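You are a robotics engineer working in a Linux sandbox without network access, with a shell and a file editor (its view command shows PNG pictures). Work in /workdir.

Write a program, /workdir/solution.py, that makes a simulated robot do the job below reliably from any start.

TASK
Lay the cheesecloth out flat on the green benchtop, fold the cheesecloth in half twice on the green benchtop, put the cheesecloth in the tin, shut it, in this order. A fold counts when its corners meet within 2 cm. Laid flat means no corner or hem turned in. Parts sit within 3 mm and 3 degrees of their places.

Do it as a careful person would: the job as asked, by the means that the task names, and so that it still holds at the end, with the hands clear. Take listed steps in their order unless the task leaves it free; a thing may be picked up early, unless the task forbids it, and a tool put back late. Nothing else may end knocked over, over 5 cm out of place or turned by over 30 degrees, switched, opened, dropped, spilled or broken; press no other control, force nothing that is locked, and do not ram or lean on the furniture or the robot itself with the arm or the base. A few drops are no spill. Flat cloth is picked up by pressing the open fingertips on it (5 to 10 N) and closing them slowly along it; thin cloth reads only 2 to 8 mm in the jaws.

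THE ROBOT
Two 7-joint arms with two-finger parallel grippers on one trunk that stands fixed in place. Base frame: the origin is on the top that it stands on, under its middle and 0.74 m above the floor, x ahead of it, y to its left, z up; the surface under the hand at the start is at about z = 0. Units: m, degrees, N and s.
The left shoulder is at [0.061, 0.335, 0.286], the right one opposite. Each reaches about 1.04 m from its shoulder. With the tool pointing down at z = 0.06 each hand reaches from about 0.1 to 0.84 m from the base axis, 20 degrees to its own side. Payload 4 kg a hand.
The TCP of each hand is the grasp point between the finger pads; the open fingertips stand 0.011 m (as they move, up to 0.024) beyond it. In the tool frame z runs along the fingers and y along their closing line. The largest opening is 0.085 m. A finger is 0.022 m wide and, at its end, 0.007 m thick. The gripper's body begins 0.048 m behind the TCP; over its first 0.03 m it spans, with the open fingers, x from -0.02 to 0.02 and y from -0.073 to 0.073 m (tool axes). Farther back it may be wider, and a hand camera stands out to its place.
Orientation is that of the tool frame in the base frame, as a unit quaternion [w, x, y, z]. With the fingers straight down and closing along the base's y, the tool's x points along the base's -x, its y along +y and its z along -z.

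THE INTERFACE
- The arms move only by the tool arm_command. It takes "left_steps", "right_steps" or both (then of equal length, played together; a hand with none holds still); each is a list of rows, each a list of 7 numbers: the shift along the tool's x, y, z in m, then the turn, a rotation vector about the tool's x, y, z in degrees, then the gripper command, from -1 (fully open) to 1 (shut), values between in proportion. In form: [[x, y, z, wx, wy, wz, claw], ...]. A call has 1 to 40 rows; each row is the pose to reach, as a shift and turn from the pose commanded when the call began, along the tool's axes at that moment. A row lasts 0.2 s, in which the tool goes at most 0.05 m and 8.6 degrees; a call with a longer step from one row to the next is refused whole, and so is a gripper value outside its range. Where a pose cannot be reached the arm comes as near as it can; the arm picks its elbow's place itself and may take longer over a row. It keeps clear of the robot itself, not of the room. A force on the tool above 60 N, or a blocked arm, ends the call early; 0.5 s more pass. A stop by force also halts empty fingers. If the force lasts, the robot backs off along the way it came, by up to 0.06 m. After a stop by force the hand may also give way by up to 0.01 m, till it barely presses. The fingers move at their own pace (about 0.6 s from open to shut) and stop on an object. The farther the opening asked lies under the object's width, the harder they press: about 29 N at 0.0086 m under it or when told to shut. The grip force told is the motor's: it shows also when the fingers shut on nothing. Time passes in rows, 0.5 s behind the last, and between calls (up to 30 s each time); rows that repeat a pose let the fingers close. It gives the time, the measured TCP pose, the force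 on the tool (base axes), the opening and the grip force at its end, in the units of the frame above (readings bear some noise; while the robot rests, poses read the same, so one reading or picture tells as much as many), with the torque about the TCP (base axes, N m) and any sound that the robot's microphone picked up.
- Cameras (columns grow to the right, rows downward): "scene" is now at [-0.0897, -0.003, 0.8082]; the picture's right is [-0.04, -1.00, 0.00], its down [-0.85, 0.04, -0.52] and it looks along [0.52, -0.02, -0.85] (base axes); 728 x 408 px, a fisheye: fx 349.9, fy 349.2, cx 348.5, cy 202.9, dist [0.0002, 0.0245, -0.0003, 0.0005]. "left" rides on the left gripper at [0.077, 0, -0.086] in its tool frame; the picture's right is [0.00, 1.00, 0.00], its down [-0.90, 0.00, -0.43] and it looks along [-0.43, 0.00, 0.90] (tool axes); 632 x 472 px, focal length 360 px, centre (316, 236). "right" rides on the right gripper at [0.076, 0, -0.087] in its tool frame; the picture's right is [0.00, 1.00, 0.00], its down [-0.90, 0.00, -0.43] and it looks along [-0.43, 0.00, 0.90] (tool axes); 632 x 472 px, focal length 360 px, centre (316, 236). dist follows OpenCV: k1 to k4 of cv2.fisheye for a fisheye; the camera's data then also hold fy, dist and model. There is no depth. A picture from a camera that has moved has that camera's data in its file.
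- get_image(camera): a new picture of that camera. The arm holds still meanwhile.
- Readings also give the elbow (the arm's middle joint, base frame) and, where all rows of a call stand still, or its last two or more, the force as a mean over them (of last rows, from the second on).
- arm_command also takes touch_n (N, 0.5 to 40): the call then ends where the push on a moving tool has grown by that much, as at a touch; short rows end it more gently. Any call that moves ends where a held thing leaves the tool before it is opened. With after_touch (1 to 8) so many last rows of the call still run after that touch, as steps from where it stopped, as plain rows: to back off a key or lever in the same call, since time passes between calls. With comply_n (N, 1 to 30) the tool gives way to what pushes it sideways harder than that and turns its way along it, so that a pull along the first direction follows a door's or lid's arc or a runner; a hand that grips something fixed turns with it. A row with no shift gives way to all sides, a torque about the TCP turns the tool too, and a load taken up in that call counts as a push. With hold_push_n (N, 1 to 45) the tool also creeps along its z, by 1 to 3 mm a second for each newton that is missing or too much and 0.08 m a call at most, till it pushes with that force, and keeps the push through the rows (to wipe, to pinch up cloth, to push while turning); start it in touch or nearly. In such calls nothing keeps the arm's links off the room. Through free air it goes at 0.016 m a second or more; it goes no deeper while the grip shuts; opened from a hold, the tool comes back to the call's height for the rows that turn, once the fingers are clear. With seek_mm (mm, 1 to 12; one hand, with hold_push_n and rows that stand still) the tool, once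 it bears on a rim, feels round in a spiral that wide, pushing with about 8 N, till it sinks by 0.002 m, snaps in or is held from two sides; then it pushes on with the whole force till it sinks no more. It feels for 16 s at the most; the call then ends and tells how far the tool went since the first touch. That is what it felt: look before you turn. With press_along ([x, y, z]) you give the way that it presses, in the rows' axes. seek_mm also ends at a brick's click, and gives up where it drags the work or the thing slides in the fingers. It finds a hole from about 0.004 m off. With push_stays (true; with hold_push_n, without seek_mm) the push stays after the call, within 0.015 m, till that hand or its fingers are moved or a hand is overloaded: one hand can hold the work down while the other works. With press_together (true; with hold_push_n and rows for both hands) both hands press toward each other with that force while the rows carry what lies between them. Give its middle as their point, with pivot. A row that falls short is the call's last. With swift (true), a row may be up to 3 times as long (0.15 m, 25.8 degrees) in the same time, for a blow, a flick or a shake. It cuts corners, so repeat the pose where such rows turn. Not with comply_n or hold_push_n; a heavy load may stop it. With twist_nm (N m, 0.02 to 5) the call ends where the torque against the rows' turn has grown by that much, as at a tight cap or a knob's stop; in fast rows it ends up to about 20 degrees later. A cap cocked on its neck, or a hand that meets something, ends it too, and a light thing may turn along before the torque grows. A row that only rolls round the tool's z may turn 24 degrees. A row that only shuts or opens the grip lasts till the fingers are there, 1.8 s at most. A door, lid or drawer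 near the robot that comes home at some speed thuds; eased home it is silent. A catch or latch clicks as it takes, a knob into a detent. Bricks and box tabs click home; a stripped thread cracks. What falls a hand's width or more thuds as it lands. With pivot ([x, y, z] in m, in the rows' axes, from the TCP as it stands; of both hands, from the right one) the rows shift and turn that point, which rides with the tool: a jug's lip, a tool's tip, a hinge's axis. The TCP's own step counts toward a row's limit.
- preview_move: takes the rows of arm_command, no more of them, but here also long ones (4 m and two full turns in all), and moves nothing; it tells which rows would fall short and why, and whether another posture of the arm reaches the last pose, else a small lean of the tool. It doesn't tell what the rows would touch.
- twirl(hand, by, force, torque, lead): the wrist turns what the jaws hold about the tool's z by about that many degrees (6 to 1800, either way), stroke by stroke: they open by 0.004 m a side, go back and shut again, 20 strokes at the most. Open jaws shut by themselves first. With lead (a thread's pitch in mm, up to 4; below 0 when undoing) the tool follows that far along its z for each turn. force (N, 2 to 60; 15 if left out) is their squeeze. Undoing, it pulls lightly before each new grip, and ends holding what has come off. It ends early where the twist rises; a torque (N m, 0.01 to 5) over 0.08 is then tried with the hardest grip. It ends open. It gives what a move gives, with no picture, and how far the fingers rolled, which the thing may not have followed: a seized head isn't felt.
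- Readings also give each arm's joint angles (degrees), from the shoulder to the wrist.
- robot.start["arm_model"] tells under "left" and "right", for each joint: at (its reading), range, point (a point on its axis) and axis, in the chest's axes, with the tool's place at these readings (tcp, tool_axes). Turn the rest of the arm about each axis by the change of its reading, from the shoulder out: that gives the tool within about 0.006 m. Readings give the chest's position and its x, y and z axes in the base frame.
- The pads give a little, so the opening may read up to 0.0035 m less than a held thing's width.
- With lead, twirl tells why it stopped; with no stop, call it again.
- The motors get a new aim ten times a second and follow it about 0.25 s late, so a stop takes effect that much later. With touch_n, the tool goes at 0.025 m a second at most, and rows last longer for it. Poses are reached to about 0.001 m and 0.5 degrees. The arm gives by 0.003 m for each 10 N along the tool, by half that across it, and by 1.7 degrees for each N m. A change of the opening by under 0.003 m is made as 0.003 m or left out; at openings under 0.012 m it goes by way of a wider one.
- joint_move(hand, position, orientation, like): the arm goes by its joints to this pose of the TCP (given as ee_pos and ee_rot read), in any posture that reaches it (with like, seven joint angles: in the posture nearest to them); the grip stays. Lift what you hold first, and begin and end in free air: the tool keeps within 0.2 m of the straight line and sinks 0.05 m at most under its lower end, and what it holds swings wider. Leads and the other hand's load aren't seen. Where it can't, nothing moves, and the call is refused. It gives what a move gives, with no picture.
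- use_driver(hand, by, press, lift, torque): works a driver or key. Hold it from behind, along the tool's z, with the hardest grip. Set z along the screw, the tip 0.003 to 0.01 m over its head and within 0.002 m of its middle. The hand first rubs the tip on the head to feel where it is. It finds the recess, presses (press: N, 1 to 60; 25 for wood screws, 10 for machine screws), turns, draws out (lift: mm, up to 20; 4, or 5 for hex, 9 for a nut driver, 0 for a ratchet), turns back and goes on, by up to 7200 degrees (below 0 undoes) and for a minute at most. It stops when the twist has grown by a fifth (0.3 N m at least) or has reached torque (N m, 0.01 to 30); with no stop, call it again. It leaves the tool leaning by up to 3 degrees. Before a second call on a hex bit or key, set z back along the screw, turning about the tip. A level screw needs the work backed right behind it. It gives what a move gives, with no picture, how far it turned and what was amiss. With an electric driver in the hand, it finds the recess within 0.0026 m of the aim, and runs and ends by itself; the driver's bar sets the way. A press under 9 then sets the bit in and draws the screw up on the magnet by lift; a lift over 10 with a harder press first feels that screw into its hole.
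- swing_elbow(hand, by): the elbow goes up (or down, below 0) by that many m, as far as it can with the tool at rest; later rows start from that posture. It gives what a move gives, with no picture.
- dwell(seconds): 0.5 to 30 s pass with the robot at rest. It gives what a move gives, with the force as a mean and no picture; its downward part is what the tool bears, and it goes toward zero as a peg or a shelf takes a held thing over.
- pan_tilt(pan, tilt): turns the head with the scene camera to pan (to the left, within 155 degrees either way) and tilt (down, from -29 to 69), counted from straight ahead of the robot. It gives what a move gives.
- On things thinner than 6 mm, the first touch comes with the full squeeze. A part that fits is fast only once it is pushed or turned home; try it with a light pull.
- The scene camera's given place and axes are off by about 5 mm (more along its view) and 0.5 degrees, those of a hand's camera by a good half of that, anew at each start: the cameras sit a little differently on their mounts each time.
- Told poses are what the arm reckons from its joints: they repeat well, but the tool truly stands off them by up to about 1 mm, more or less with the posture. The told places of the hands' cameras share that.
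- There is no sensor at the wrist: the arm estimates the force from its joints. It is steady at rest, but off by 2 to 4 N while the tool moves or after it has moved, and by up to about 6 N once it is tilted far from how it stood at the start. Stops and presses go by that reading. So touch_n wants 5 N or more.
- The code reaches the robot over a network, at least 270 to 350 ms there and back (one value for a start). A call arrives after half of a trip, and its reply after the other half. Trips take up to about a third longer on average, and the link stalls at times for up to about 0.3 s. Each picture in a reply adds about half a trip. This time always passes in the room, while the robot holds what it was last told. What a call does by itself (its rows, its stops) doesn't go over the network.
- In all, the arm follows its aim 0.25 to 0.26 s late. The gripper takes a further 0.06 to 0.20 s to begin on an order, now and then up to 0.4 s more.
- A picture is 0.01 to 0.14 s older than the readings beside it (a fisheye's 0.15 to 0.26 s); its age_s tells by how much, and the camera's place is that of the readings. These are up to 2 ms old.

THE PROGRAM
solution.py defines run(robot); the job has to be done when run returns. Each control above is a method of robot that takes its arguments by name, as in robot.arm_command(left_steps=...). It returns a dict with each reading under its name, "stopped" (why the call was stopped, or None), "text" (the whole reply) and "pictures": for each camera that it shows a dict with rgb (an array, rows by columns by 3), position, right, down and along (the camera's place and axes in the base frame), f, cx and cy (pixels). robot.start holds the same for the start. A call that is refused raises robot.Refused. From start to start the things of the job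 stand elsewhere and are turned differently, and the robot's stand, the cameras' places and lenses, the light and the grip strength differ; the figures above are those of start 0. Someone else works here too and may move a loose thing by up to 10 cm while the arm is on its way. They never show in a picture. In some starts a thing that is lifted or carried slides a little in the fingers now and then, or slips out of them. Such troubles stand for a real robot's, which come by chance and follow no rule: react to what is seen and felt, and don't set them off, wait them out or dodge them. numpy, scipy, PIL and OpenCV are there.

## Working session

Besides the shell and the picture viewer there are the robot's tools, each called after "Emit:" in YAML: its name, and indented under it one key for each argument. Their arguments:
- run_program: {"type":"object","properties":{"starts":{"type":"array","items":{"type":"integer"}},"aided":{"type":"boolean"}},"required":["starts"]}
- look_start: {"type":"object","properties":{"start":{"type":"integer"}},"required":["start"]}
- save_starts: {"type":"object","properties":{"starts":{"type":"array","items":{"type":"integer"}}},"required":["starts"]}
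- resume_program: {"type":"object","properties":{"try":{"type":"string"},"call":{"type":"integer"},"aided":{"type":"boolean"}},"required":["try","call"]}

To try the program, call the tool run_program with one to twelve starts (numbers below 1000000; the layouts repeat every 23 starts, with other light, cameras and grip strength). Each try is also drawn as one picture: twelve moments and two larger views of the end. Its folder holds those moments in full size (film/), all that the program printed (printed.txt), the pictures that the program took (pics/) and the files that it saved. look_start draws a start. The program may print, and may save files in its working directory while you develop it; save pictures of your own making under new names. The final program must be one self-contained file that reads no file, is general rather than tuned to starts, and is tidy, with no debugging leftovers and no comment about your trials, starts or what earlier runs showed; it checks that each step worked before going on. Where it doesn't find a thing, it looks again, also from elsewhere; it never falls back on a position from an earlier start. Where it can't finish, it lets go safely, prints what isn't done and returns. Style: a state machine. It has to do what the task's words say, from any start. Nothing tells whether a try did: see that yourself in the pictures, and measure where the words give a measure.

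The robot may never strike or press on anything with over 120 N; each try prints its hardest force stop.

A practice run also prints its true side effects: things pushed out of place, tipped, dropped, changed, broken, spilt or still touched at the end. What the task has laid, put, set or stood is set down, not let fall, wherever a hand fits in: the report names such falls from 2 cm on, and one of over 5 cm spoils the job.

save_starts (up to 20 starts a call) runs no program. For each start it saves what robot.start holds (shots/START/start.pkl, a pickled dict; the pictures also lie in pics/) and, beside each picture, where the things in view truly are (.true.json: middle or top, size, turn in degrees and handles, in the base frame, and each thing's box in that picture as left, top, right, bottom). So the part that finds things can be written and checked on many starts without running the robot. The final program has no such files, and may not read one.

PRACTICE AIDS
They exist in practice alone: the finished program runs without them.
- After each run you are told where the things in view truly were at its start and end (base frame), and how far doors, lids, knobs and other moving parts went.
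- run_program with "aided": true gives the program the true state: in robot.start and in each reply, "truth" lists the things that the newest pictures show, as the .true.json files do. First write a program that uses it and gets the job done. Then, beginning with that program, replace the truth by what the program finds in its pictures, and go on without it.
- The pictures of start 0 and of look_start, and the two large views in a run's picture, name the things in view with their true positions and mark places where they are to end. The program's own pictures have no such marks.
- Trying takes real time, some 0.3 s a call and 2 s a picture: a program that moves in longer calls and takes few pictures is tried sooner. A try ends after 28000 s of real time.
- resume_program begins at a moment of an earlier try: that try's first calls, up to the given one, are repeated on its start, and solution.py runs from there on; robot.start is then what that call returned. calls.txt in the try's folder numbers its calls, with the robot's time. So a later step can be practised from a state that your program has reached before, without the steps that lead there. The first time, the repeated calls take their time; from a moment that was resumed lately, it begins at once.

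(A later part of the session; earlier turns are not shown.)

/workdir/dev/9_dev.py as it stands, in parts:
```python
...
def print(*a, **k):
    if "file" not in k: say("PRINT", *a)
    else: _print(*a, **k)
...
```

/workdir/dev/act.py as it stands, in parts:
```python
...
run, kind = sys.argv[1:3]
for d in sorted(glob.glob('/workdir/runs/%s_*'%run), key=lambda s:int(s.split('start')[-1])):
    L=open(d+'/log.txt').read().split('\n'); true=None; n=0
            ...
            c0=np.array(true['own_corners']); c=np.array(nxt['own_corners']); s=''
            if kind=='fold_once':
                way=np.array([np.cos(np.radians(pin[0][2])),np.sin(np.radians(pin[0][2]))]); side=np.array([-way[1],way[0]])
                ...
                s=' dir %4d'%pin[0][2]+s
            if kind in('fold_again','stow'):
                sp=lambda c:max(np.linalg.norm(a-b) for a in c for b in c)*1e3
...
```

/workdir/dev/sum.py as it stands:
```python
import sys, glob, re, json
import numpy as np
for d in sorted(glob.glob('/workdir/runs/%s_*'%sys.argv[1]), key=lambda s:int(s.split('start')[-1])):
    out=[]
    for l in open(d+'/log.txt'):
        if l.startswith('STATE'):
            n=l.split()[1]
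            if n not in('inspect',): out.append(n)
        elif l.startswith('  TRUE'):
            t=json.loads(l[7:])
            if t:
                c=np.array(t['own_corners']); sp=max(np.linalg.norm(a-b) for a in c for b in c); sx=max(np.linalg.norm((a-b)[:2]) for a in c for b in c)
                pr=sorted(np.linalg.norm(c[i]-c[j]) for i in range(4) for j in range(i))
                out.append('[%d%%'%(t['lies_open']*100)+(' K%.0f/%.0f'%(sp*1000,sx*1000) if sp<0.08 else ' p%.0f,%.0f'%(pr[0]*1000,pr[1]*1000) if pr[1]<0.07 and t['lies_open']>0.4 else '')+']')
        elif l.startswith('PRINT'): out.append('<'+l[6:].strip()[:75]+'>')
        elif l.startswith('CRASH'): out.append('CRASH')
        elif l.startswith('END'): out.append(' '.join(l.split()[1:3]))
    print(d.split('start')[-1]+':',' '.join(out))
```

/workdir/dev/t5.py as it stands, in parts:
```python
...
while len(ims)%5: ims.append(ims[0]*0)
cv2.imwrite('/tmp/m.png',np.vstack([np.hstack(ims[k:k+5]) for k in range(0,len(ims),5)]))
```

```bash
cd /workdir; python3 dev/sum.py 043 | sed 's/survey make_room//; s/<Stopped.*>//; s/spread/s/g; s/fold_once/F1/g; s/fold_again/F2/g'; grep -h CRASH -A12 runs/043_*/log.txt | head -30; python3 dev/act.py 043 fold_once | paste - - | awk '{$1=$1};1' | sed 's/blunt.*wavy/wavy/'
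```

```text
0:  [25%] s [97%] F1 [51% p9,10] iron [50% p7,10] F2 [25% K29/25] unfold [45%] s [26%] s [44%] s [83%] s [98%] F1 [50% p4,7] F2 [25%]  t=488.6 real=1066
1:  [27%] s [98%] F1 <F1: the fingers closed on nothing> [95%] s [97%] F1 <F1: the fingers closed on nothing> [95%] s [93%] s [98%] F1 <F1: the fingers closed on nothing> [98%]  t=358.5 real=695
3:  <make_room: the load slipped out of the fingers> survey make_room [26%] s [67%] s [81%] s [97%] s [97%] F1 <F1: the fingers closed on nothing> [93%] s [98%] F1 [50% p5,7] F2 [25% K38/31]  t=455.4 real=892
4:  [28%] s [96%] s [96%] F1 <F1: the fingers closed on nothing> [94%] F1 <F1: the fingers closed on nothing> [90%] s [93%] s [97%] F1 <F1: the fingers closed on nothing> [91%] s [92%] s [97%] iron [98%] iron [98%]  t=464.6 real=857
6:  [28%] s [80%] s [99%] F1 <F1: the fingers closed on nothing> [95%] s [98%] iron [98%] F1 [51% p32,36] F2 [26% K38/38] unfold [40%] s [63%] s [95%] F1 <F1: the fingers closed on nothing> [93%] s [98%]  t=553.2 real=1059
11:  [24%] s [87%] s [97%] F1 [50% p28,32] F2 [26% K43/36] unfold [44%] s [56%] s [98%] F1 <F1: the fingers closed on nothing> [95%] s [99%] F1 [50% p12,33] F2 [32%] unfold [38%] s  t=603.6 real=1209
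12:  [28%] s <s: the load slipped out of the fingers> <inspect: the tin or the lid has moved> survey make_room [35%] s [28%] s [85%] s <s: the load slipped out of the fingers> [46%] s [63%] s [98%] F1 <F1: the fingers closed on nothing> [96%] s [98%] F1 <F1: the fingers closed on nothing> [97%] F1 <F1: the fingers closed on nothing> [95%] s [98%]  t=574.1 real=1105
13:  [27%] s [50%] s [86%] s [96%] s [98%] F1 <F1: the fingers closed on nothing> [94%] s [97%] F1 [49% p4,14] F2 [26% K24/12]  t=406.2 real=838
14:  [25%] s [78%] s [97%] iron [97%] s [98%] iron [98%] iron [98%] s [97%] iron [98%] iron [97%] s [93%] s [97%] iron [97%] iron [96%] s [98%] iron [77%] s [31%] s  t=654.8 real=1268
15:  [25%] s [79%] s [99%] F1 <F1: the fingers closed on nothing> [96%] F1 <F1: the fingers closed on nothing> [92%] s [93%] s [92%] s [96%] s [93%] s <s: the load slipped out of the fingers> [33%] s [30%] s <s: the load slipped out of the fingers> [16%] s  t=609.4 real=1229
16:  [28%] s [53%] s <s: the load slipped out of the fingers> [42%] s [95%] F1 [51% p9,12] s [61%] s [97%] iron [98%] F1 [50% p2,15] F2 [26%] iron [26%]  t=446.5 real=925
17:  [28%] s [86%] s [98%] F1 [51% p30,33] F2 [26% K49/42] unfold [46%] s [41%] s [43%] s [69%] s [95%] s [98%] F1 <F1: the fingers closed on nothing>  t=555.6 real=1201
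0:03 0.031 0.02 dir 1 | top-bot -8 -5 z 2/ 1 (z0 1/ 4) | top-bot -4 -9 z 2/ 3 (z0 1/ 1) sides 0.3637 0.1761 0.3599 0.177 wavy 0.0108 creases 0
0:11 0.031 0.02 dir 0 | top-bot -1 1 z 8/ 1 (z0 4/ 7) | top-bot -2 -3 z 1/ 1 (z0 1/ 5) sides 0.1769 0.3574 0.1795 0.361 wavy 0.0044 creases 0
1:03 0.019 0.02 dir 2 | top-bot -334 -25 z 1/ 5 (z0 1/ 5) | top-bot -348 -17 z 1/ 1 (z0 1/ 1) sides 0.3582 0.335 0.3519 0.3525 wavy 0.0080 creases 236 fold_once: the fingers closed on nothing
1:05 0.031 0.02 dir 0 | top-bot -314 13 z 1/11 (z0 1/11) | top-bot -349 7 z 3/14 (z0 3/14) sides 0.3208 0.3602 0.3557 0.3597 wavy 0.0084 creases 1162 fold_once: the fingers closed on nothing
1:08 0.031 0 dir -1 | top-bot -345 4 z 1/ 8 (z0 1/ 9) | top-bot -347 17 z 2/ 6 (z0 2/ 6) sides 0.3517 0.3567 0.3481 0.3608 wavy 0.0059 creases 0 fold_once: the fingers closed on nothing
3:06 0.019 0 dir -43 | top-bot -347 -3 z 1/13 (z0 4/13) | top-bot -307 -7 z 1/11 (z0 1/11) sides 0.351 0.3585 0.3196 0.3516 wavy 0.0082 creases 1045 fold_once: the fingers closed on nothing
3:08 0.031 0 dir -40 | top-bot -5 3 z 1/ 1 (z0 1/ 3) | top-bot -4 6 z 1/ 1 (z0 1/11) sides 0.1777 0.3571 0.1777 0.3593 wavy 0.0034 creases 0
4:04 0.019 0.02 dir 0 | top-bot -335 8 z 1/11 (z0 1/11) | top-bot -346 8 z 1/11 (z0 1/11) sides 0.341 0.3531 0.3499 0.3507 wavy 0.0059 creases 18 fold_once: the fingers closed on nothing
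4:05 0.031 0 dir 0 | top-bot -339 7 z 1/11 (z0 1/11) | top-bot -314 6 z 1/11 (z0 1/11) sides 0.3444 0.3543 0.3173 0.3507 wavy 0.0083 creases 1242 fold_once: the fingers closed on nothing
4:08 0.019 0 dir -2 | top-bot -320 -9 z 1/14 (z0 1/14) | top-bot -310 3 z 1/15 (z0 1/15) sides 0.3262 0.3555 0.322 0.3595 wavy 0.0070 creases 2135 fold_once: the fingers closed on nothing
6:04 0.031 0 dir 1 | top-bot -312 -3 z 1/12 (z0 1/13) | top-bot -349 -3 z 1/11 (z0 1/11) sides 0.358 0.3195 0.3574 0.3523 wavy 0.0081 creases 1340 fold_once: the fingers closed on nothing
6:07 0.031 0.02 dir 0 | top-bot -32 1 z 6/ 1 (z0 7/13) | top-bot -36 -5 z 1/ 1 (z0 1/11) sides 0.1786 0.359 0.1799 0.3595 wavy 0.0093 creases 0
6:12 0.031 0.02 dir -1 | top-bot -309 -3 z 12/15 (z0 12/15) | top-bot -337 2 z 13/11 (z0 15/11) sides 0.3186 0.3557 0.3465 0.3556 wavy 0.0069 creases 574 fold_once: the fingers closed on nothing
11:04 0.031 0 dir -1 | top-bot -32 -3 z 1/ 1 (z0 1/12) | top-bot -28 -5 z 1/ 1 (z0 1/12) sides 0.176 0.3566 0.1735 0.3592 wavy 0.0058 creases 0
11:09 0.019 0 dir 0 | top-bot -342 -6 z 7/ 1 (z0 8/ 1) | top-bot -336 -5 z 1/ 2 (z0 1/ 1) sides 0.3539 0.3452 0.3487 0.3355 wavy 0.0076 creases 319 fold_once: the fingers closed on nothing
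11:11 0.019 0 dir -3 | top-bot -4 -11 z 2/ 1 (z0 1/ 1) | top-bot -32 -8 z 1/ 1 (z0 1/10) sides 0.3659 0.1747 0.3557 0.1661 wavy 0.0088 creases 163
12:08 0.019 0.02 dir 0 | top-bot -349 0 z 8/ 7 (z0 8/ 7) | top-bot -332 -1 z 10/ 9 (z0 12/ 9) sides 0.3551 0.3612 0.3366 0.3594 wavy 0.0114 creases 23 fold_once: the fingers closed on nothing
12:10 0.019 0 dir 0 | top-bot -348 0 z 6/ 7 (z0 6/ 7) | top-bot -341 2 z 1/ 2 (z0 2/ 2) sides 0.3596 0.3551 0.3557 0.3422 wavy 0.0096 creases 367 fold_once: the fingers closed on nothing
12:11 0.019 0.02 dir 0 | top-bot -352 1 z 6/ 7 (z0 6/ 7) | top-bot -319 2 z 1/ 2 (z0 1/ 2) sides 0.3622 0.3586 0.3587 0.321 wavy 0.0103 creases 1635 fold_once: the fingers closed on nothing
13:06 0.019 0 dir 5 | top-bot -320 16 z 1/11 (z0 1/12) | top-bot -327 13 z 1/ 1 (z0 1/ 1) sides 0.3566 0.3407 0.3519 0.3315 wavy 0.0078 creases 761 fold_once: the fingers closed on nothing
13:08 0.031 0 dir -2 | top-bot -1 1 z 5/ 1 (z0 1/15) | top-bot -6 -7 z 11/ 1 (z0 5/ 6) sides 0.3611 0.1794 0.3551 0.1775 wavy 0.0039 creases 46
15:04 0.019 0 dir 0 | top-bot -333 -1 z 2/12 (z0 1/12) | top-bot -344 -5 z 7/12 (z0 8/12) sides 0.3556 0.3406 0.3575 0.347 wavy 0.0045 creases 164 fold_once: the fingers closed on nothing
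15:05 0.031 0.02 dir 0 | top-bot -336 -4 z 2/12 (z0 2/12) | top-bot -313 -7 z 7/12 (z0 7/12) sides 0.3567 0.3412 0.3583 0.3167 wavy 0.0108 creases 1775 fold_once: the fingers closed on nothing
16:05 0.031 0 dir -5 | top-bot -4 9 z 1/ 1 (z0 1/10) | top-bot -5 11 z 2/ 1 (z0 1/15) sides 0.368 0.1802 0.3542 0.1791 wavy 0.0052 creases 0
16:09 0.031 0 dir 1 | top-bot -2 -1 z 2/ 1 (z0 3/16) | top-bot -4 -4 z 15/ 1 (z0 9/10) sides 0.3592 0.1822 0.3594 0.1774 wavy 0.0063 creases 0
17:04 0.031 0 dir 0 | top-bot -30 -4 z 1/ 1 (z0 1/12) | top-bot -32 -9 z 1/ 1 (z0 1/12) sides 0.3649 0.1756 0.3579 0.1745 wavy 0.0078 creases 0
```

```bash
cd /workdir; cat > dev/pick.py <<'E'
import sys, cv2, numpy as np, glob, re
# pick.py RUN state cell ncols offsets(comma) [crop] : pictures after that state
run, kind, W, N = sys.argv[1], sys.argv[2], int(sys.argv[3]), int(sys.argv[4]); offs=[int(x) for x in sys.argv[5].split(',')]; crop=int(sys.argv[6]) if len(sys.argv)>6 else 0
cells=[]
for d in sorted(glob.glob('/workdir/runs/%s_*'%run), key=lambda s:int(s.split('start')[-1])):
    n=0
    for l in open(d+'/log.txt'):
        if l.startswith('  TRUE'): n+=1
        if l.startswith('STATE '+kind):
            fs=sorted(glob.glob(d+'/v*.png'))
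            for o in offs:
                im=np.zeros((W,W,3),np.uint8)
                if 0<=n-1+o<len(fs):
                    im=cv2.imread(fs[n-1+o]); k=(len(im)-crop)//2 if crop else 0
                    im=cv2.resize(im[k:len(im)-k,k:len(im)-k] if k>0 else im,(W,W),interpolation=cv2.INTER_AREA)
                    cv2.putText(im,d.split('start')[-1]+':'+fs[n-1+o].split('/')[-1][1:3],(3,14),0,0.45,(0,255,255),1)
                cells.append(im)
cells+=[np.zeros((W,W,3),np.uint8)]*(-len(cells)%N)
cv2.imwrite('/tmp/m.png',np.vstack([np.hstack(cells[k:k+N]) for k in range(0,len(cells),N)]))
E
python3 dev/pick.py 043 fold_once 190 10 1,2 420
```

```text
(no output)
```

View /tmp/m.png

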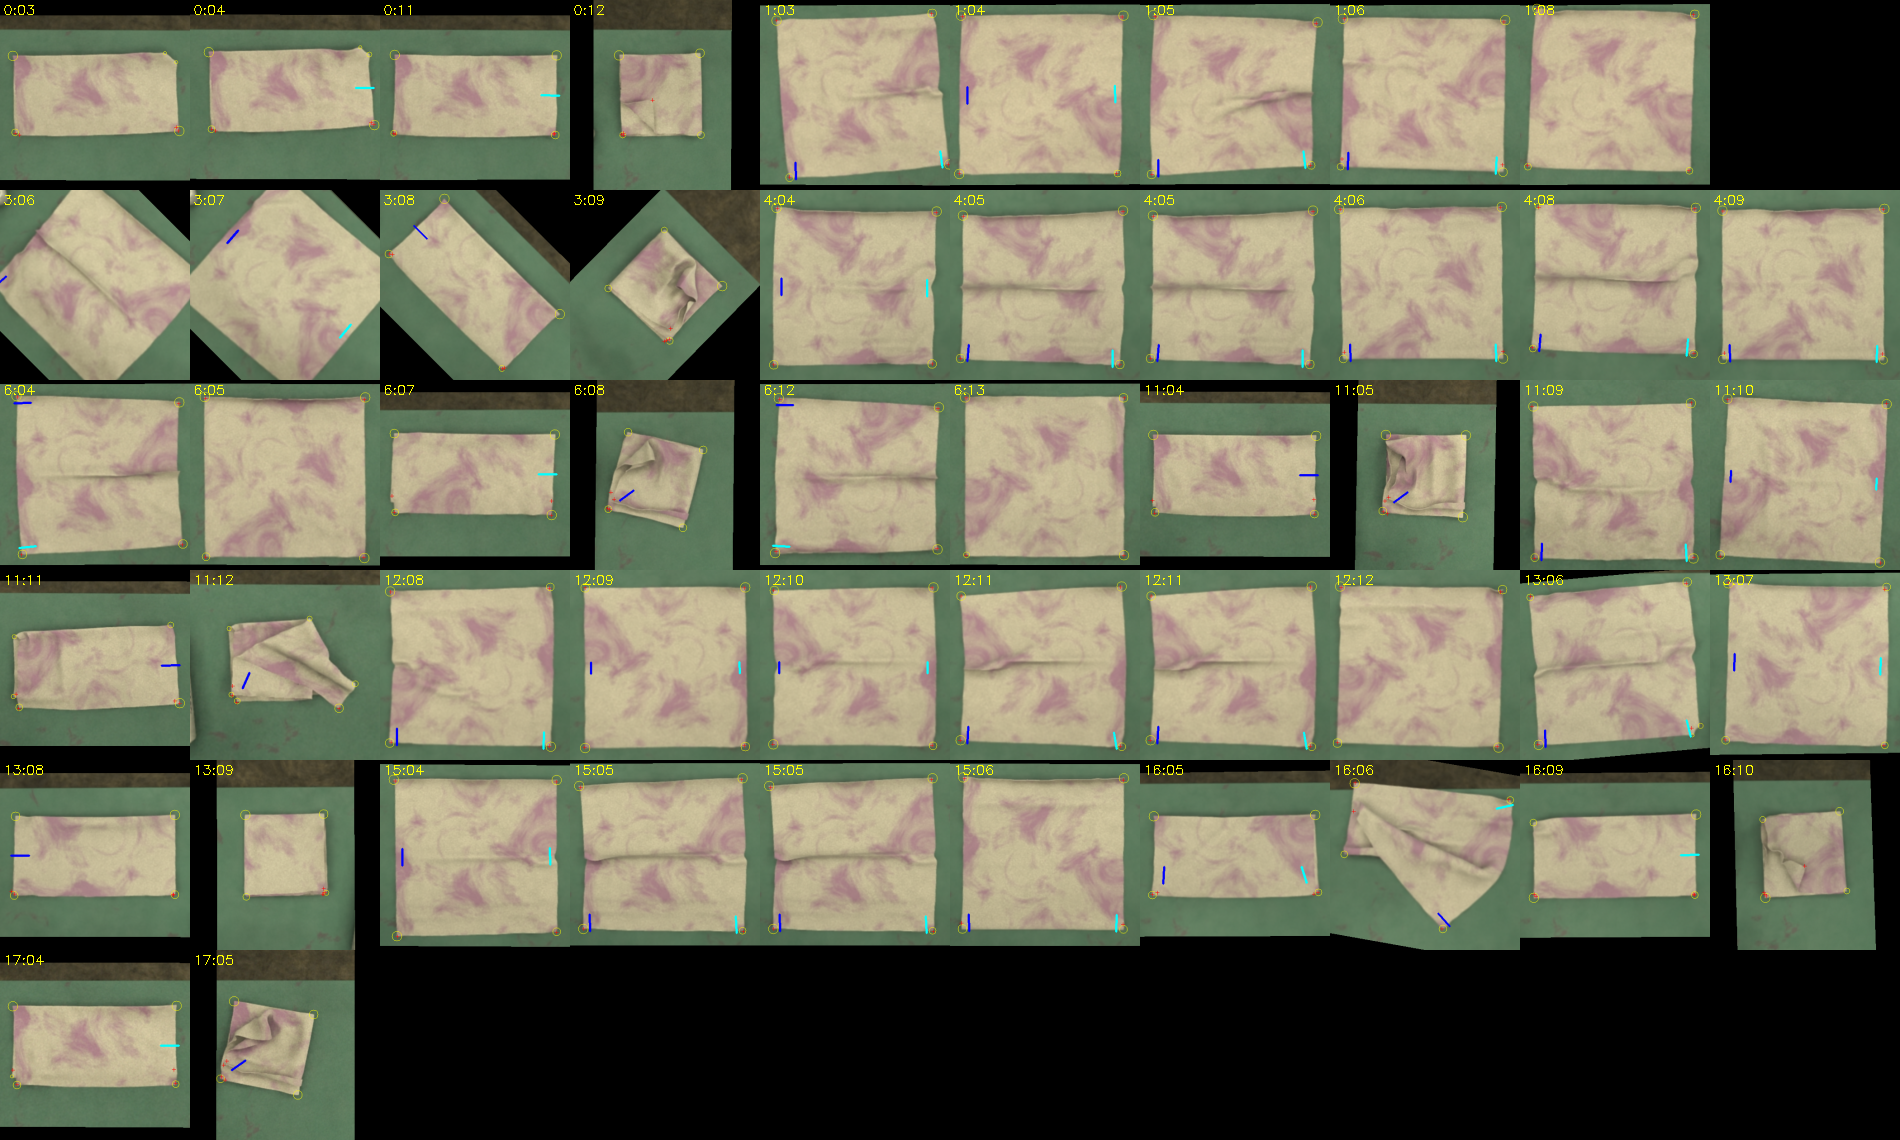

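```bash
cd /workdir; for s in 0 1 3 4 6 11 12 13 15 16 17; do python3 - $s <<'E'
import sys,re
L=open(f'/workdir/runs/043_start{sys.argv[1]}/log.txt').read().split('\n')
for i,l in enumerate(L):
    if 'VARY fold_once' in l:
        j=next((k for k in range(i,min(i+12,len(L))) if "rows=5 {'hold_push" in L[k]),None)
        if j is None: continue
        f=lambda m:' '.join('z%s F%s o%s'%(a,b,c) for a,b,c in re.findall(r", ([\d.-]+)\], \[[^\]]*, ([\d.-]+)\], ([\d.]+)",m))
        print(sys.argv[1], l[-38:].split("BITE': ")[-1][:5], '|',f(L[j-1]),'|',f(L[j]),'|',f(L[j+1]), 'FAIL' if 'nothing' in L[j+2] else '')
E
done
```

```text
0 0.031 | z0.024 F4.0 o0.0372 z0.027 F0.0 o0.0372 | z0.026 F5.0 o0.0024 z0.026 F6.0 o0.0019 | z0.043 F-1.0 o0.0024 z0.045 F0.0 o0.0019 
0 0.031 | z0.025 F4.0 o0.0377 z0.025 F1.0 o0.0372 | z0.026 F5.0 o0.0024 z0.026 F5.0 o0.0024 | z0.043 F0.0 o0.0024 z0.045 F0.0 o0.0024 
1 0.019 | z0.028 F2.0 o0.0248 z0.025 F6.0 o0.0248 | z0.026 F5.0 o0.0 z0.026 F7.0 o0.0016 | z0.045 F0.0 o0.0 z0.043 F-0.0 o0.0016 FAIL
1 0.031 | z0.028 F3.0 o0.0373 z0.025 F3.0 o0.0368 | z0.026 F5.0 o0.0 z0.026 F5.0 o0.0023 | z0.045 F0.0 o0.0 z0.045 F-1.0 o0.0023 FAIL
1 0.031 | z0.028 F3.0 o0.0375 z0.026 F2.0 o0.0375 | z0.026 F5.0 o0.0 z0.026 F5.0 o0.0 | z0.046 F0.0 o0.0 z0.045 F1.0 o0.0 FAIL
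3 0.019 | z0.025 F6.0 o0.0248 z0.026 F2.0 o0.0248 | z0.026 F5.0 o0.0023 z0.025 F6.0 o0.0 | z0.045 F3.0 o0.0023 z0.044 F-0.0 o0.0 FAIL
3 0.031 | z0.024 F5.0 o0.0368 z0.025 F2.0 o0.0368 | z0.026 F6.0 o0.0023 z0.026 F4.0 o0.0023 | z0.044 F0.0 o0.0023 z0.044 F0.0 o0.0023 
4 0.019 | z0.025 F8.0 o0.0251 z0.026 F6.0 o0.0251 | z0.025 F5.0 o0.0 z0.026 F5.0 o0.0 | z0.043 F-0.0 o0.0 z0.043 F-1.0 o0.0 FAIL
4 0.031 | z0.024 F6.0 o0.0369 z0.027 F2.0 o0.0369 | z0.026 F5.0 o0.0025 z0.026 F4.0 o0.0 | z0.043 F-2.0 o0.0025 z0.044 F0.0 o0.0 FAIL
4 0.019 | z0.025 F3.0 o0.0245 z0.026 F8.0 o0.0248 | z0.026 F5.0 o0.0025 z0.026 F4.0 o0.0 | z0.044 F-1.0 o0.0025 z0.043 F-1.0 o0.0 FAIL
6 0.031 | z0.027 F3.0 o0.0371 z0.024 F4.0 o0.0377 | z0.025 F5.0 o0.0 z0.026 F5.0 o0.0024 | z0.045 F0.0 o0.0 z0.044 F-1.0 o0.0024 FAIL
6 0.031 | z0.026 F2.0 o0.0377 z0.025 F0.0 o0.0371 | z0.026 F5.0 o0.0024 z0.026 F5.0 o0.0024 | z0.044 F-0.0 o0.0024 z0.043 F-0.0 o0.0024 
6 0.031 | z0.026 F2.0 o0.0367 z0.025 F3.0 o0.0367 | z0.025 F4.0 o0.0 z0.026 F4.0 o0.0024 | z0.044 F1.0 o0.0 z0.043 F-2.0 o0.0024 FAIL
11 0.031 | z0.025 F5.0 o0.0367 z0.024 F3.0 o0.0375 | z0.026 F4.0 o0.0025 z0.026 F5.0 o0.0025 | z0.044 F-2.0 o0.0025 z0.043 F1.0 o0.0025 
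11 0.019 | z0.025 F8.0 o0.0255 z0.025 F6.0 o0.0248 | z0.025 F4.0 o0.0 z0.026 F5.0 o0.0 | z0.043 F-1.0 o0.0 z0.045 F1.0 o0.0 FAIL
11 0.019 | z0.026 F6.0 o0.0255 z0.025 F8.0 o0.0255 | z0.026 F4.0 o0.0015 z0.026 F5.0 o0.0015 | z0.043 F-0.0 o0.0015 z0.044 F-1.0 o0.0015 
12 0.019 | z0.026 F5.0 o0.0256 z0.028 F2.0 o0.0253 | z0.026 F5.0 o0.0 z0.026 F5.0 o0.0008 | z0.043 F1.0 o0.0 z0.045 F-0.0 o0.0008 FAIL
12 0.019 | z0.026 F1.0 o0.0256 z0.028 F2.0 o0.0256 | z0.026 F5.0 o0.0 z0.025 F7.0 o0.0 | z0.043 F1.0 o0.0 z0.044 F-0.0 o0.0 FAIL
12 0.019 | z0.026 F4.0 o0.0256 z0.03 F2.0 o0.0249 | z0.026 F5.0 o0.0025 z0.026 F5.0 o0.0 | z0.044 F-1.0 o0.0025 z0.045 F0.0 o0.0 FAIL
13 0.019 | z0.025 F6.0 o0.0252 z0.026 F5.0 o0.0248 | z0.026 F5.0 o0.0015 z0.026 F4.0 o0.0 | z0.044 F-1.0 o0.0015 z0.043 F-2.0 o0.0 FAIL
13 0.031 | z0.024 F5.0 o0.0372 z0.027 F1.0 o0.0367 | z0.026 F5.0 o0.0024 z0.026 F4.0 o0.0024 | z0.043 F-2.0 o0.0024 z0.043 F-3.0 o0.0024 
15 0.019 | z0.026 F2.0 o0.0248 z0.026 F0.0 o0.0248 | z0.026 F5.0 o0.0 z0.026 F4.0 o0.0 | z0.044 F0.0 o0.0 z0.044 F0.0 o0.0 FAIL
15 0.031 | z0.025 F2.0 o0.0367 z0.028 F-0.0 o0.0372 | z0.026 F5.0 o0.0023 z0.026 F3.0 o0.0 | z0.043 F-2.0 o0.0023 z0.045 F-1.0 o0.0 FAIL
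16 0.031 | z0.025 F3.0 o0.0377 z0.024 F2.0 o0.0377 | z0.026 F5.0 o0.003 z0.026 F4.0 o0.003 | z0.043 F0.0 o0.003 z0.043 F-1.0 o0.003 
16 0.031 | z0.027 F2.0 o0.0377 z0.027 F0.0 o0.0374 | z0.026 F6.0 o0.0022 z0.026 F3.0 o0.003 | z0.044 F-0.0 o0.0022 z0.043 F-2.0 o0.003 
17 0.031 | z0.024 F6.0 o0.0376 z0.024 F4.0 o0.0368 | z0.025 F5.0 o0.0024 z0.025 F3.0 o0.0024 | z0.043 F0.0 o0.0024 z0.043 F-2.0 o0.0024 
17 0.019 | z0.025 F7.0 o0.0256 z0.025 F2.0 o0.0252 | z0.026 F5.0 o0.002 z0.026 F5.0 o0.0076 | z0.043 F-1.0 o0.002 z0.044 F-0.0 o0.0 
```

```bash
cd /workdir; cat > dev/lays.py <<'E'
import sys, glob, re, json, numpy as np
rows=[]
for run in sys.argv[1:]:
  for d in sorted(glob.glob('/workdir/runs/%s_*'%run), key=lambda s:int(s.split('start')[-1])):
    L=open(d+'/log.txt').read().split('\n'); true=None; n=0; yaw=0
    for i,l in enumerate(L):
        if l.startswith('  PLACE'): yaw=float(re.search(r'yaw=([-\d.]+)',l).group(1))
        if l.startswith('  TRUE'): true=json.loads(l[7:]); n+=1
        if l.startswith('STATE spread'):
            pin=nxt=None; bad=False; vary=''; last=None; hp=None
            for m in L[i+1:]:
                if m.startswith('  VARY'): vary=' '.join(str(v) for v in eval(m[m.index('{'):]).values())
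                if m.startswith('  PINCH'): pin=eval(m[8:])
                if m.startswith('PRINT'): bad=True
                if m.startswith('  HELD') and hp is None: hp=[eval(x) for x in re.findall(r"'[lr]', (\[[^\]]*\])",last)]
                if m.startswith('  TRUE'): nxt=json.loads(m[7:]); break
                last=m
            if bad or not nxt or not pin or len(pin)<2 or not hp or len(hp)<2 or nxt['lies_open']<0.885: continue
            ap=np.subtract(pin[0][1],pin[1][1]); iw=np.radians(pin[0][2]); over=np.cos(iw)*ap[1]-np.sin(iw)*ap[0]>0
            way=np.array([np.cos(np.radians(yaw)),np.sin(np.radians(yaw))]); side=np.array([-way[1],way[0]])
            c=np.array(nxt['own_corners']); c0=np.array(true['own_corners']); o=np.argsort(c[:,:2]@way); h=np.mean(hp,0)[:2]@way
            near=sorted(o[:2],key=lambda k:c[k,:2]@side); far=sorted(o[2:],key=lambda k:c[k,:2]@side)
            f=lambda ks:' '.join('%4.0f z%2.0f(%2.0f)'%((c[k,:2]@way-h)*1e3,c[k,2]*1e3,c0[k,2]*1e3) for k in ks)
            rows.append((not over, f"{run[1:]}:{d.split('start')[-1]:>2}:{n+1:02d} {'over' if over else 'same'} {true['lies_open']:.2f}->{nxt['lies_open']:.2f} far {f(far)} near {f(near)} {vary}"))
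for _,r in sorted(rows,key=lambda r:r[0]): print(r)
E
python3 dev/lays.py 042 043
```

```text
42: 0:09 over 0.77->0.94 far   21 z13( 1)   31 z 1(29) near -304 z 1(25) -308 z15(29) False 0.062
42: 0:12 over 0.95->0.95 far   24 z 5(13)   49 z20( 1) near -309 z17( 1) -288 z 1(14) True 0.062
42: 1:03 over 0.86->0.99 far   22 z13( 1)   23 z11( 3) near -321 z 8( 1) -324 z 5( 7) False 0.062
42: 2:05 over 0.82->0.92 far   23 z12( 2)   21 z11( 1) near -287 z 1( 1) -296 z 1(13) True 0.062
42: 3:03 over 0.68->0.98 far   30 z12( 1)   23 z 4( 2) near -317 z14( 6) -323 z 1( 4) False 0.062
42: 3:11 over 0.91->0.97 far   25 z13( 8)   17 z19( 1) near -322 z 1( 5) -311 z13( 1) False 0
42: 4:03 over 0.72->0.97 far   19 z14( 1)   27 z12( 1) near -308 z27(19) -318 z 1( 4) True 0.062
42: 4:10 over 0.81->0.95 far   11 z15( 2)   15 z16(14) near -324 z 1(10) -314 z 1( 1) False 0
42: 6:03 over 0.84->0.98 far   15 z15( 1)   17 z16( 3) near -321 z 1( 2) -313 z 6( 3) True 0
42: 7:05 over 0.95->0.95 far   22 z12( 1)   24 z12( 1) near -319 z12(-5) -325 z 2( 8) False 0.062
42: 8:06 over 0.84->0.99 far   23 z24( 1)   23 z10( 1) near -324 z 1( 1) -324 z 2( 9) False 0.062
42: 9:05 over 0.69->0.95 far   15 z10( 1)   16 z18( 1) near -318 z 1( 1) -320 z 3( 1) False 0
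42:10:03 over 0.78->0.91 far    4 z10( 1)    2 z 3( 1) near -302 z 4( 9) -297 z 8( 4) False 0
42:10:04 over 0.91->0.94 far   27 z 8( 4)   59 z 1( 8) near -292 z 1(10) -259 z 1( 3) False 0.062
42:10:10 over 0.33->0.92 far   28 z 4( 3)   60 z 5(12) near -288 z 1( 1) -246 z 1( 1) True 0.062
42:10:11 over 0.92->0.91 far   51 z11( 1)   43 z11( 1) near -268 z 1( 4) -249 z 1( 5) True 0.062
42:10:12 over 0.91->0.92 far   39 z15( 1)   47 z10( 1) near -269 z 1(11) -255 z 1(11) False 0.062
42:11:03 over 0.79->0.97 far   18 z15( 1)   14 z17( 1) near -317 z 1( 4) -324 z 2( 3) False 0
42:11:07 over 0.71->0.97 far   32 z12( 1)   36 z 1(16) near -312 z13(18) -309 z 5(13) False 0.062
43: 0:10 over 0.83->0.98 far   25 z 7(24)   25 z 5( 1) near -326 z 4( 5) -324 z 1( 4) 
43: 1:02 over 0.27->0.98 far   38 z 5( 1)   21 z 1(38) near -312 z 1( 1) -324 z 1( 1) 
43: 1:04 over 0.95->0.97 far   28 z11( 1)   29 z14( 1) near -318 z 1( 5) -318 z 3( 1) 
43: 1:06 over 0.95->0.93 far   19 z13( 1)   26 z10( 3) near -296 z 1(11) -284 z 1(14) 
43: 1:07 over 0.93->0.98 far   34 z 9( 1)   48 z 6( 1) near -312 z 1(13) -299 z 2(10) 
43: 3:04 over 0.81->0.97 far   27 z 5(18)   77 z 1( 1) near -319 z 1(12) -258 z 3( 1) 
43: 3:05 over 0.97->0.97 far   35 z13( 1)   23 z11( 3) near -313 z 4( 5) -320 z 1( 1) 
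43: 3:07 over 0.93->0.98 far   52 z 3( 1)   21 z11( 1) near -298 z 1(13) -324 z 1(11) 
43: 4:02 over 0.29->0.96 far   18 z 2( 1)   29 z10( 7) near -268 z 1( 1) -319 z 1( 2) 
43: 4:03 over 0.96->0.96 far   25 z11( 1)   26 z11( 1) near -324 z 1( 2) -320 z 1(10) 
43: 4:06 over 0.90->0.93 far   27 z12( 1)   23 z12( 1) near -292 z 1(11) -292 z 1(11) 
43: 4:07 over 0.93->0.97 far   27 z14( 1)   42 z15( 1) near -307 z 1(12) -300 z 1(12) 
43: 4:09 over 0.91->0.92 far   25 z12( 1)   21 z11( 1) near -294 z 1(14) -292 z 5(15) 
43: 4:10 over 0.92->0.97 far   46 z 4( 1)   14 z11( 5) near -304 z 1(12) -306 z 1(11) 
43: 6:03 over 0.80->0.99 far   27 z13( 1)   21 z11( 1) near -317 z 1( 4) -320 z 1( 3) 
43: 6:05 over 0.95->0.98 far   24 z13( 1)   27 z11(11) near -325 z 7( 1) -324 z 1(12) 
43: 6:11 over 0.63->0.95 far   18 z15( 3)   24 z11( 1) near -322 z12( 2) -313 z15( 1) 
43: 6:13 over 0.93->0.98 far   26 z 1(13)   26 z10(11) near -322 z 6(12) -322 z 1(15) 
43:11:03 over 0.87->0.97 far   23 z12( 1)   26 z12( 3) near -320 z 1( 3) -319 z 1(12) 
43:11:08 over 0.57->0.98 far   14 z 1(12)   12 z 1(19) near -336 z 8( 2) -340 z 1( 2) 
43:11:10 over 0.95->0.99 far   15 z 1( 7)   23 z10( 1) near -338 z 1( 1) -323 z 1( 2) 
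43:12:07 over 0.63->0.98 far   25 z 7( 4)   24 z 9( 5) near -324 z 8( 9) -322 z12( 7) 
43:12:09 over 0.96->0.98 far   26 z 7( 8)   26 z 2(10) near -323 z 6( 7) -327 z 2( 9) 
43:12:12 over 0.95->0.98 far   17 z18( 6)   27 z11( 1) near -325 z 8( 7) -316 z 5( 2) 
43:13:05 over 0.96->0.98 far   57 z12( 1)   32 z 1( 2) near -273 z 1( 9) -318 z 1( 3) 
43:13:07 over 0.94->0.97 far   23 z15( 1)   37 z 6( 1) near -323 z 1(11) -310 z 5( 1) 
43:14:03 over 0.78->0.97 far   24 z10( 2)   15 z 1(24) near -325 z 2( 1) -313 z 1( 1) 
43:14:05 over 0.97->0.98 far   21 z15( 2)   27 z10( 1) near -324 z 1(10) -302 z19( 1) 
43:14:08 over 0.98->0.97 far   28 z14(16)   26 z12( 1) near -316 z 1(10) -293 z 1(21) 
43:14:11 over 0.97->0.93 far   20 z12( 1)   40 z 8( 1) near -295 z 1(14) -239 z 1(12) 
43:14:12 over 0.93->0.97 far   42 z 9( 1)   47 z 4( 1) near -306 z 1(12) -272 z 1( 8) 
43:14:15 over 0.96->0.98 far   24 z22( 1)   33 z13( 6) near -305 z16( 1) -310 z13( 8) 
43:15:03 over 0.79->0.99 far   21 z12( 1)   21 z12( 1) near -324 z 1( 3) -325 z 8( 7) 
43:15:06 over 0.92->0.93 far   23 z13( 2)   26 z10( 7) near -296 z 1(12) -292 z 1(12) 
43:15:07 over 0.93->0.92 far   27 z15( 1)   44 z 6( 1) near -285 z 1(13) -276 z 1(10) 
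43:15:08 over 0.92->0.96 far   39 z10( 1)   22 z15( 1) near -277 z 4(15) -310 z 9( 6) 
43:15:09 over 0.96->0.93 far   42 z12( 4)   23 z10( 9) near -279 z 1(10) -296 z 5(15) 
43:16:07 over 0.61->0.97 far   24 z15( 4)   25 z10( 1) near -322 z 4( 6) -310 z30( 4) 
43:17:03 over 0.86->0.98 far   23 z12( 1)   22 z12( 1) near -322 z 1( 4) -326 z 1(22) 
43:17:10 over 0.69->0.95 far   38 z19( 1)   28 z 1( 6) near -302 z 4(13) -325 z 1( 1) 
43:17:11 over 0.95->0.98 far   24 z11( 1)   35 z12( 1) near -320 z 2( 4) -308 z 4(19) 
42: 0:02 same 0.25->0.97 far   26 z 5( 1)   29 z 1(30) near -323 z 1( 1) -322 z 1( 1) True 0.062
42: 2:06 same 0.92->1.00 far   14 z11(12)   14 z10(11) near -333 z 1( 1) -334 z 1( 1) False 0.062
42: 3:10 same 0.83->0.91 far   23 z 5(12)   21 z 1( 3) near -325 z 8( 9) -298 z 1( 1) False 0.062
42: 4:12 same 0.50->0.93 far   36 z 6(11)   38 z 8(17) near -281 z 1(12) -280 z 1(11) False 0.062
42: 7:03 same 0.33->0.92 far   42 z 2(15)   19 z 6( 2) near -276 z 1(24) -319 z 3( 1) False 0
43: 0:02 same 0.25->0.97 far   33 z 4( 1)   29 z 1(30) near -314 z 1( 1) -320 z 1( 1) 
43:13:04 same 0.86->0.96 far   12 z 1( 3)   24 z 9(13) near -319 z 2( 2) -331 z 3( 3) 
43:16:04 same 0.42->0.95 far   36 z10( 8)   61 z15(13) near -313 z 1(25) -274 z 1( 2) 
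```

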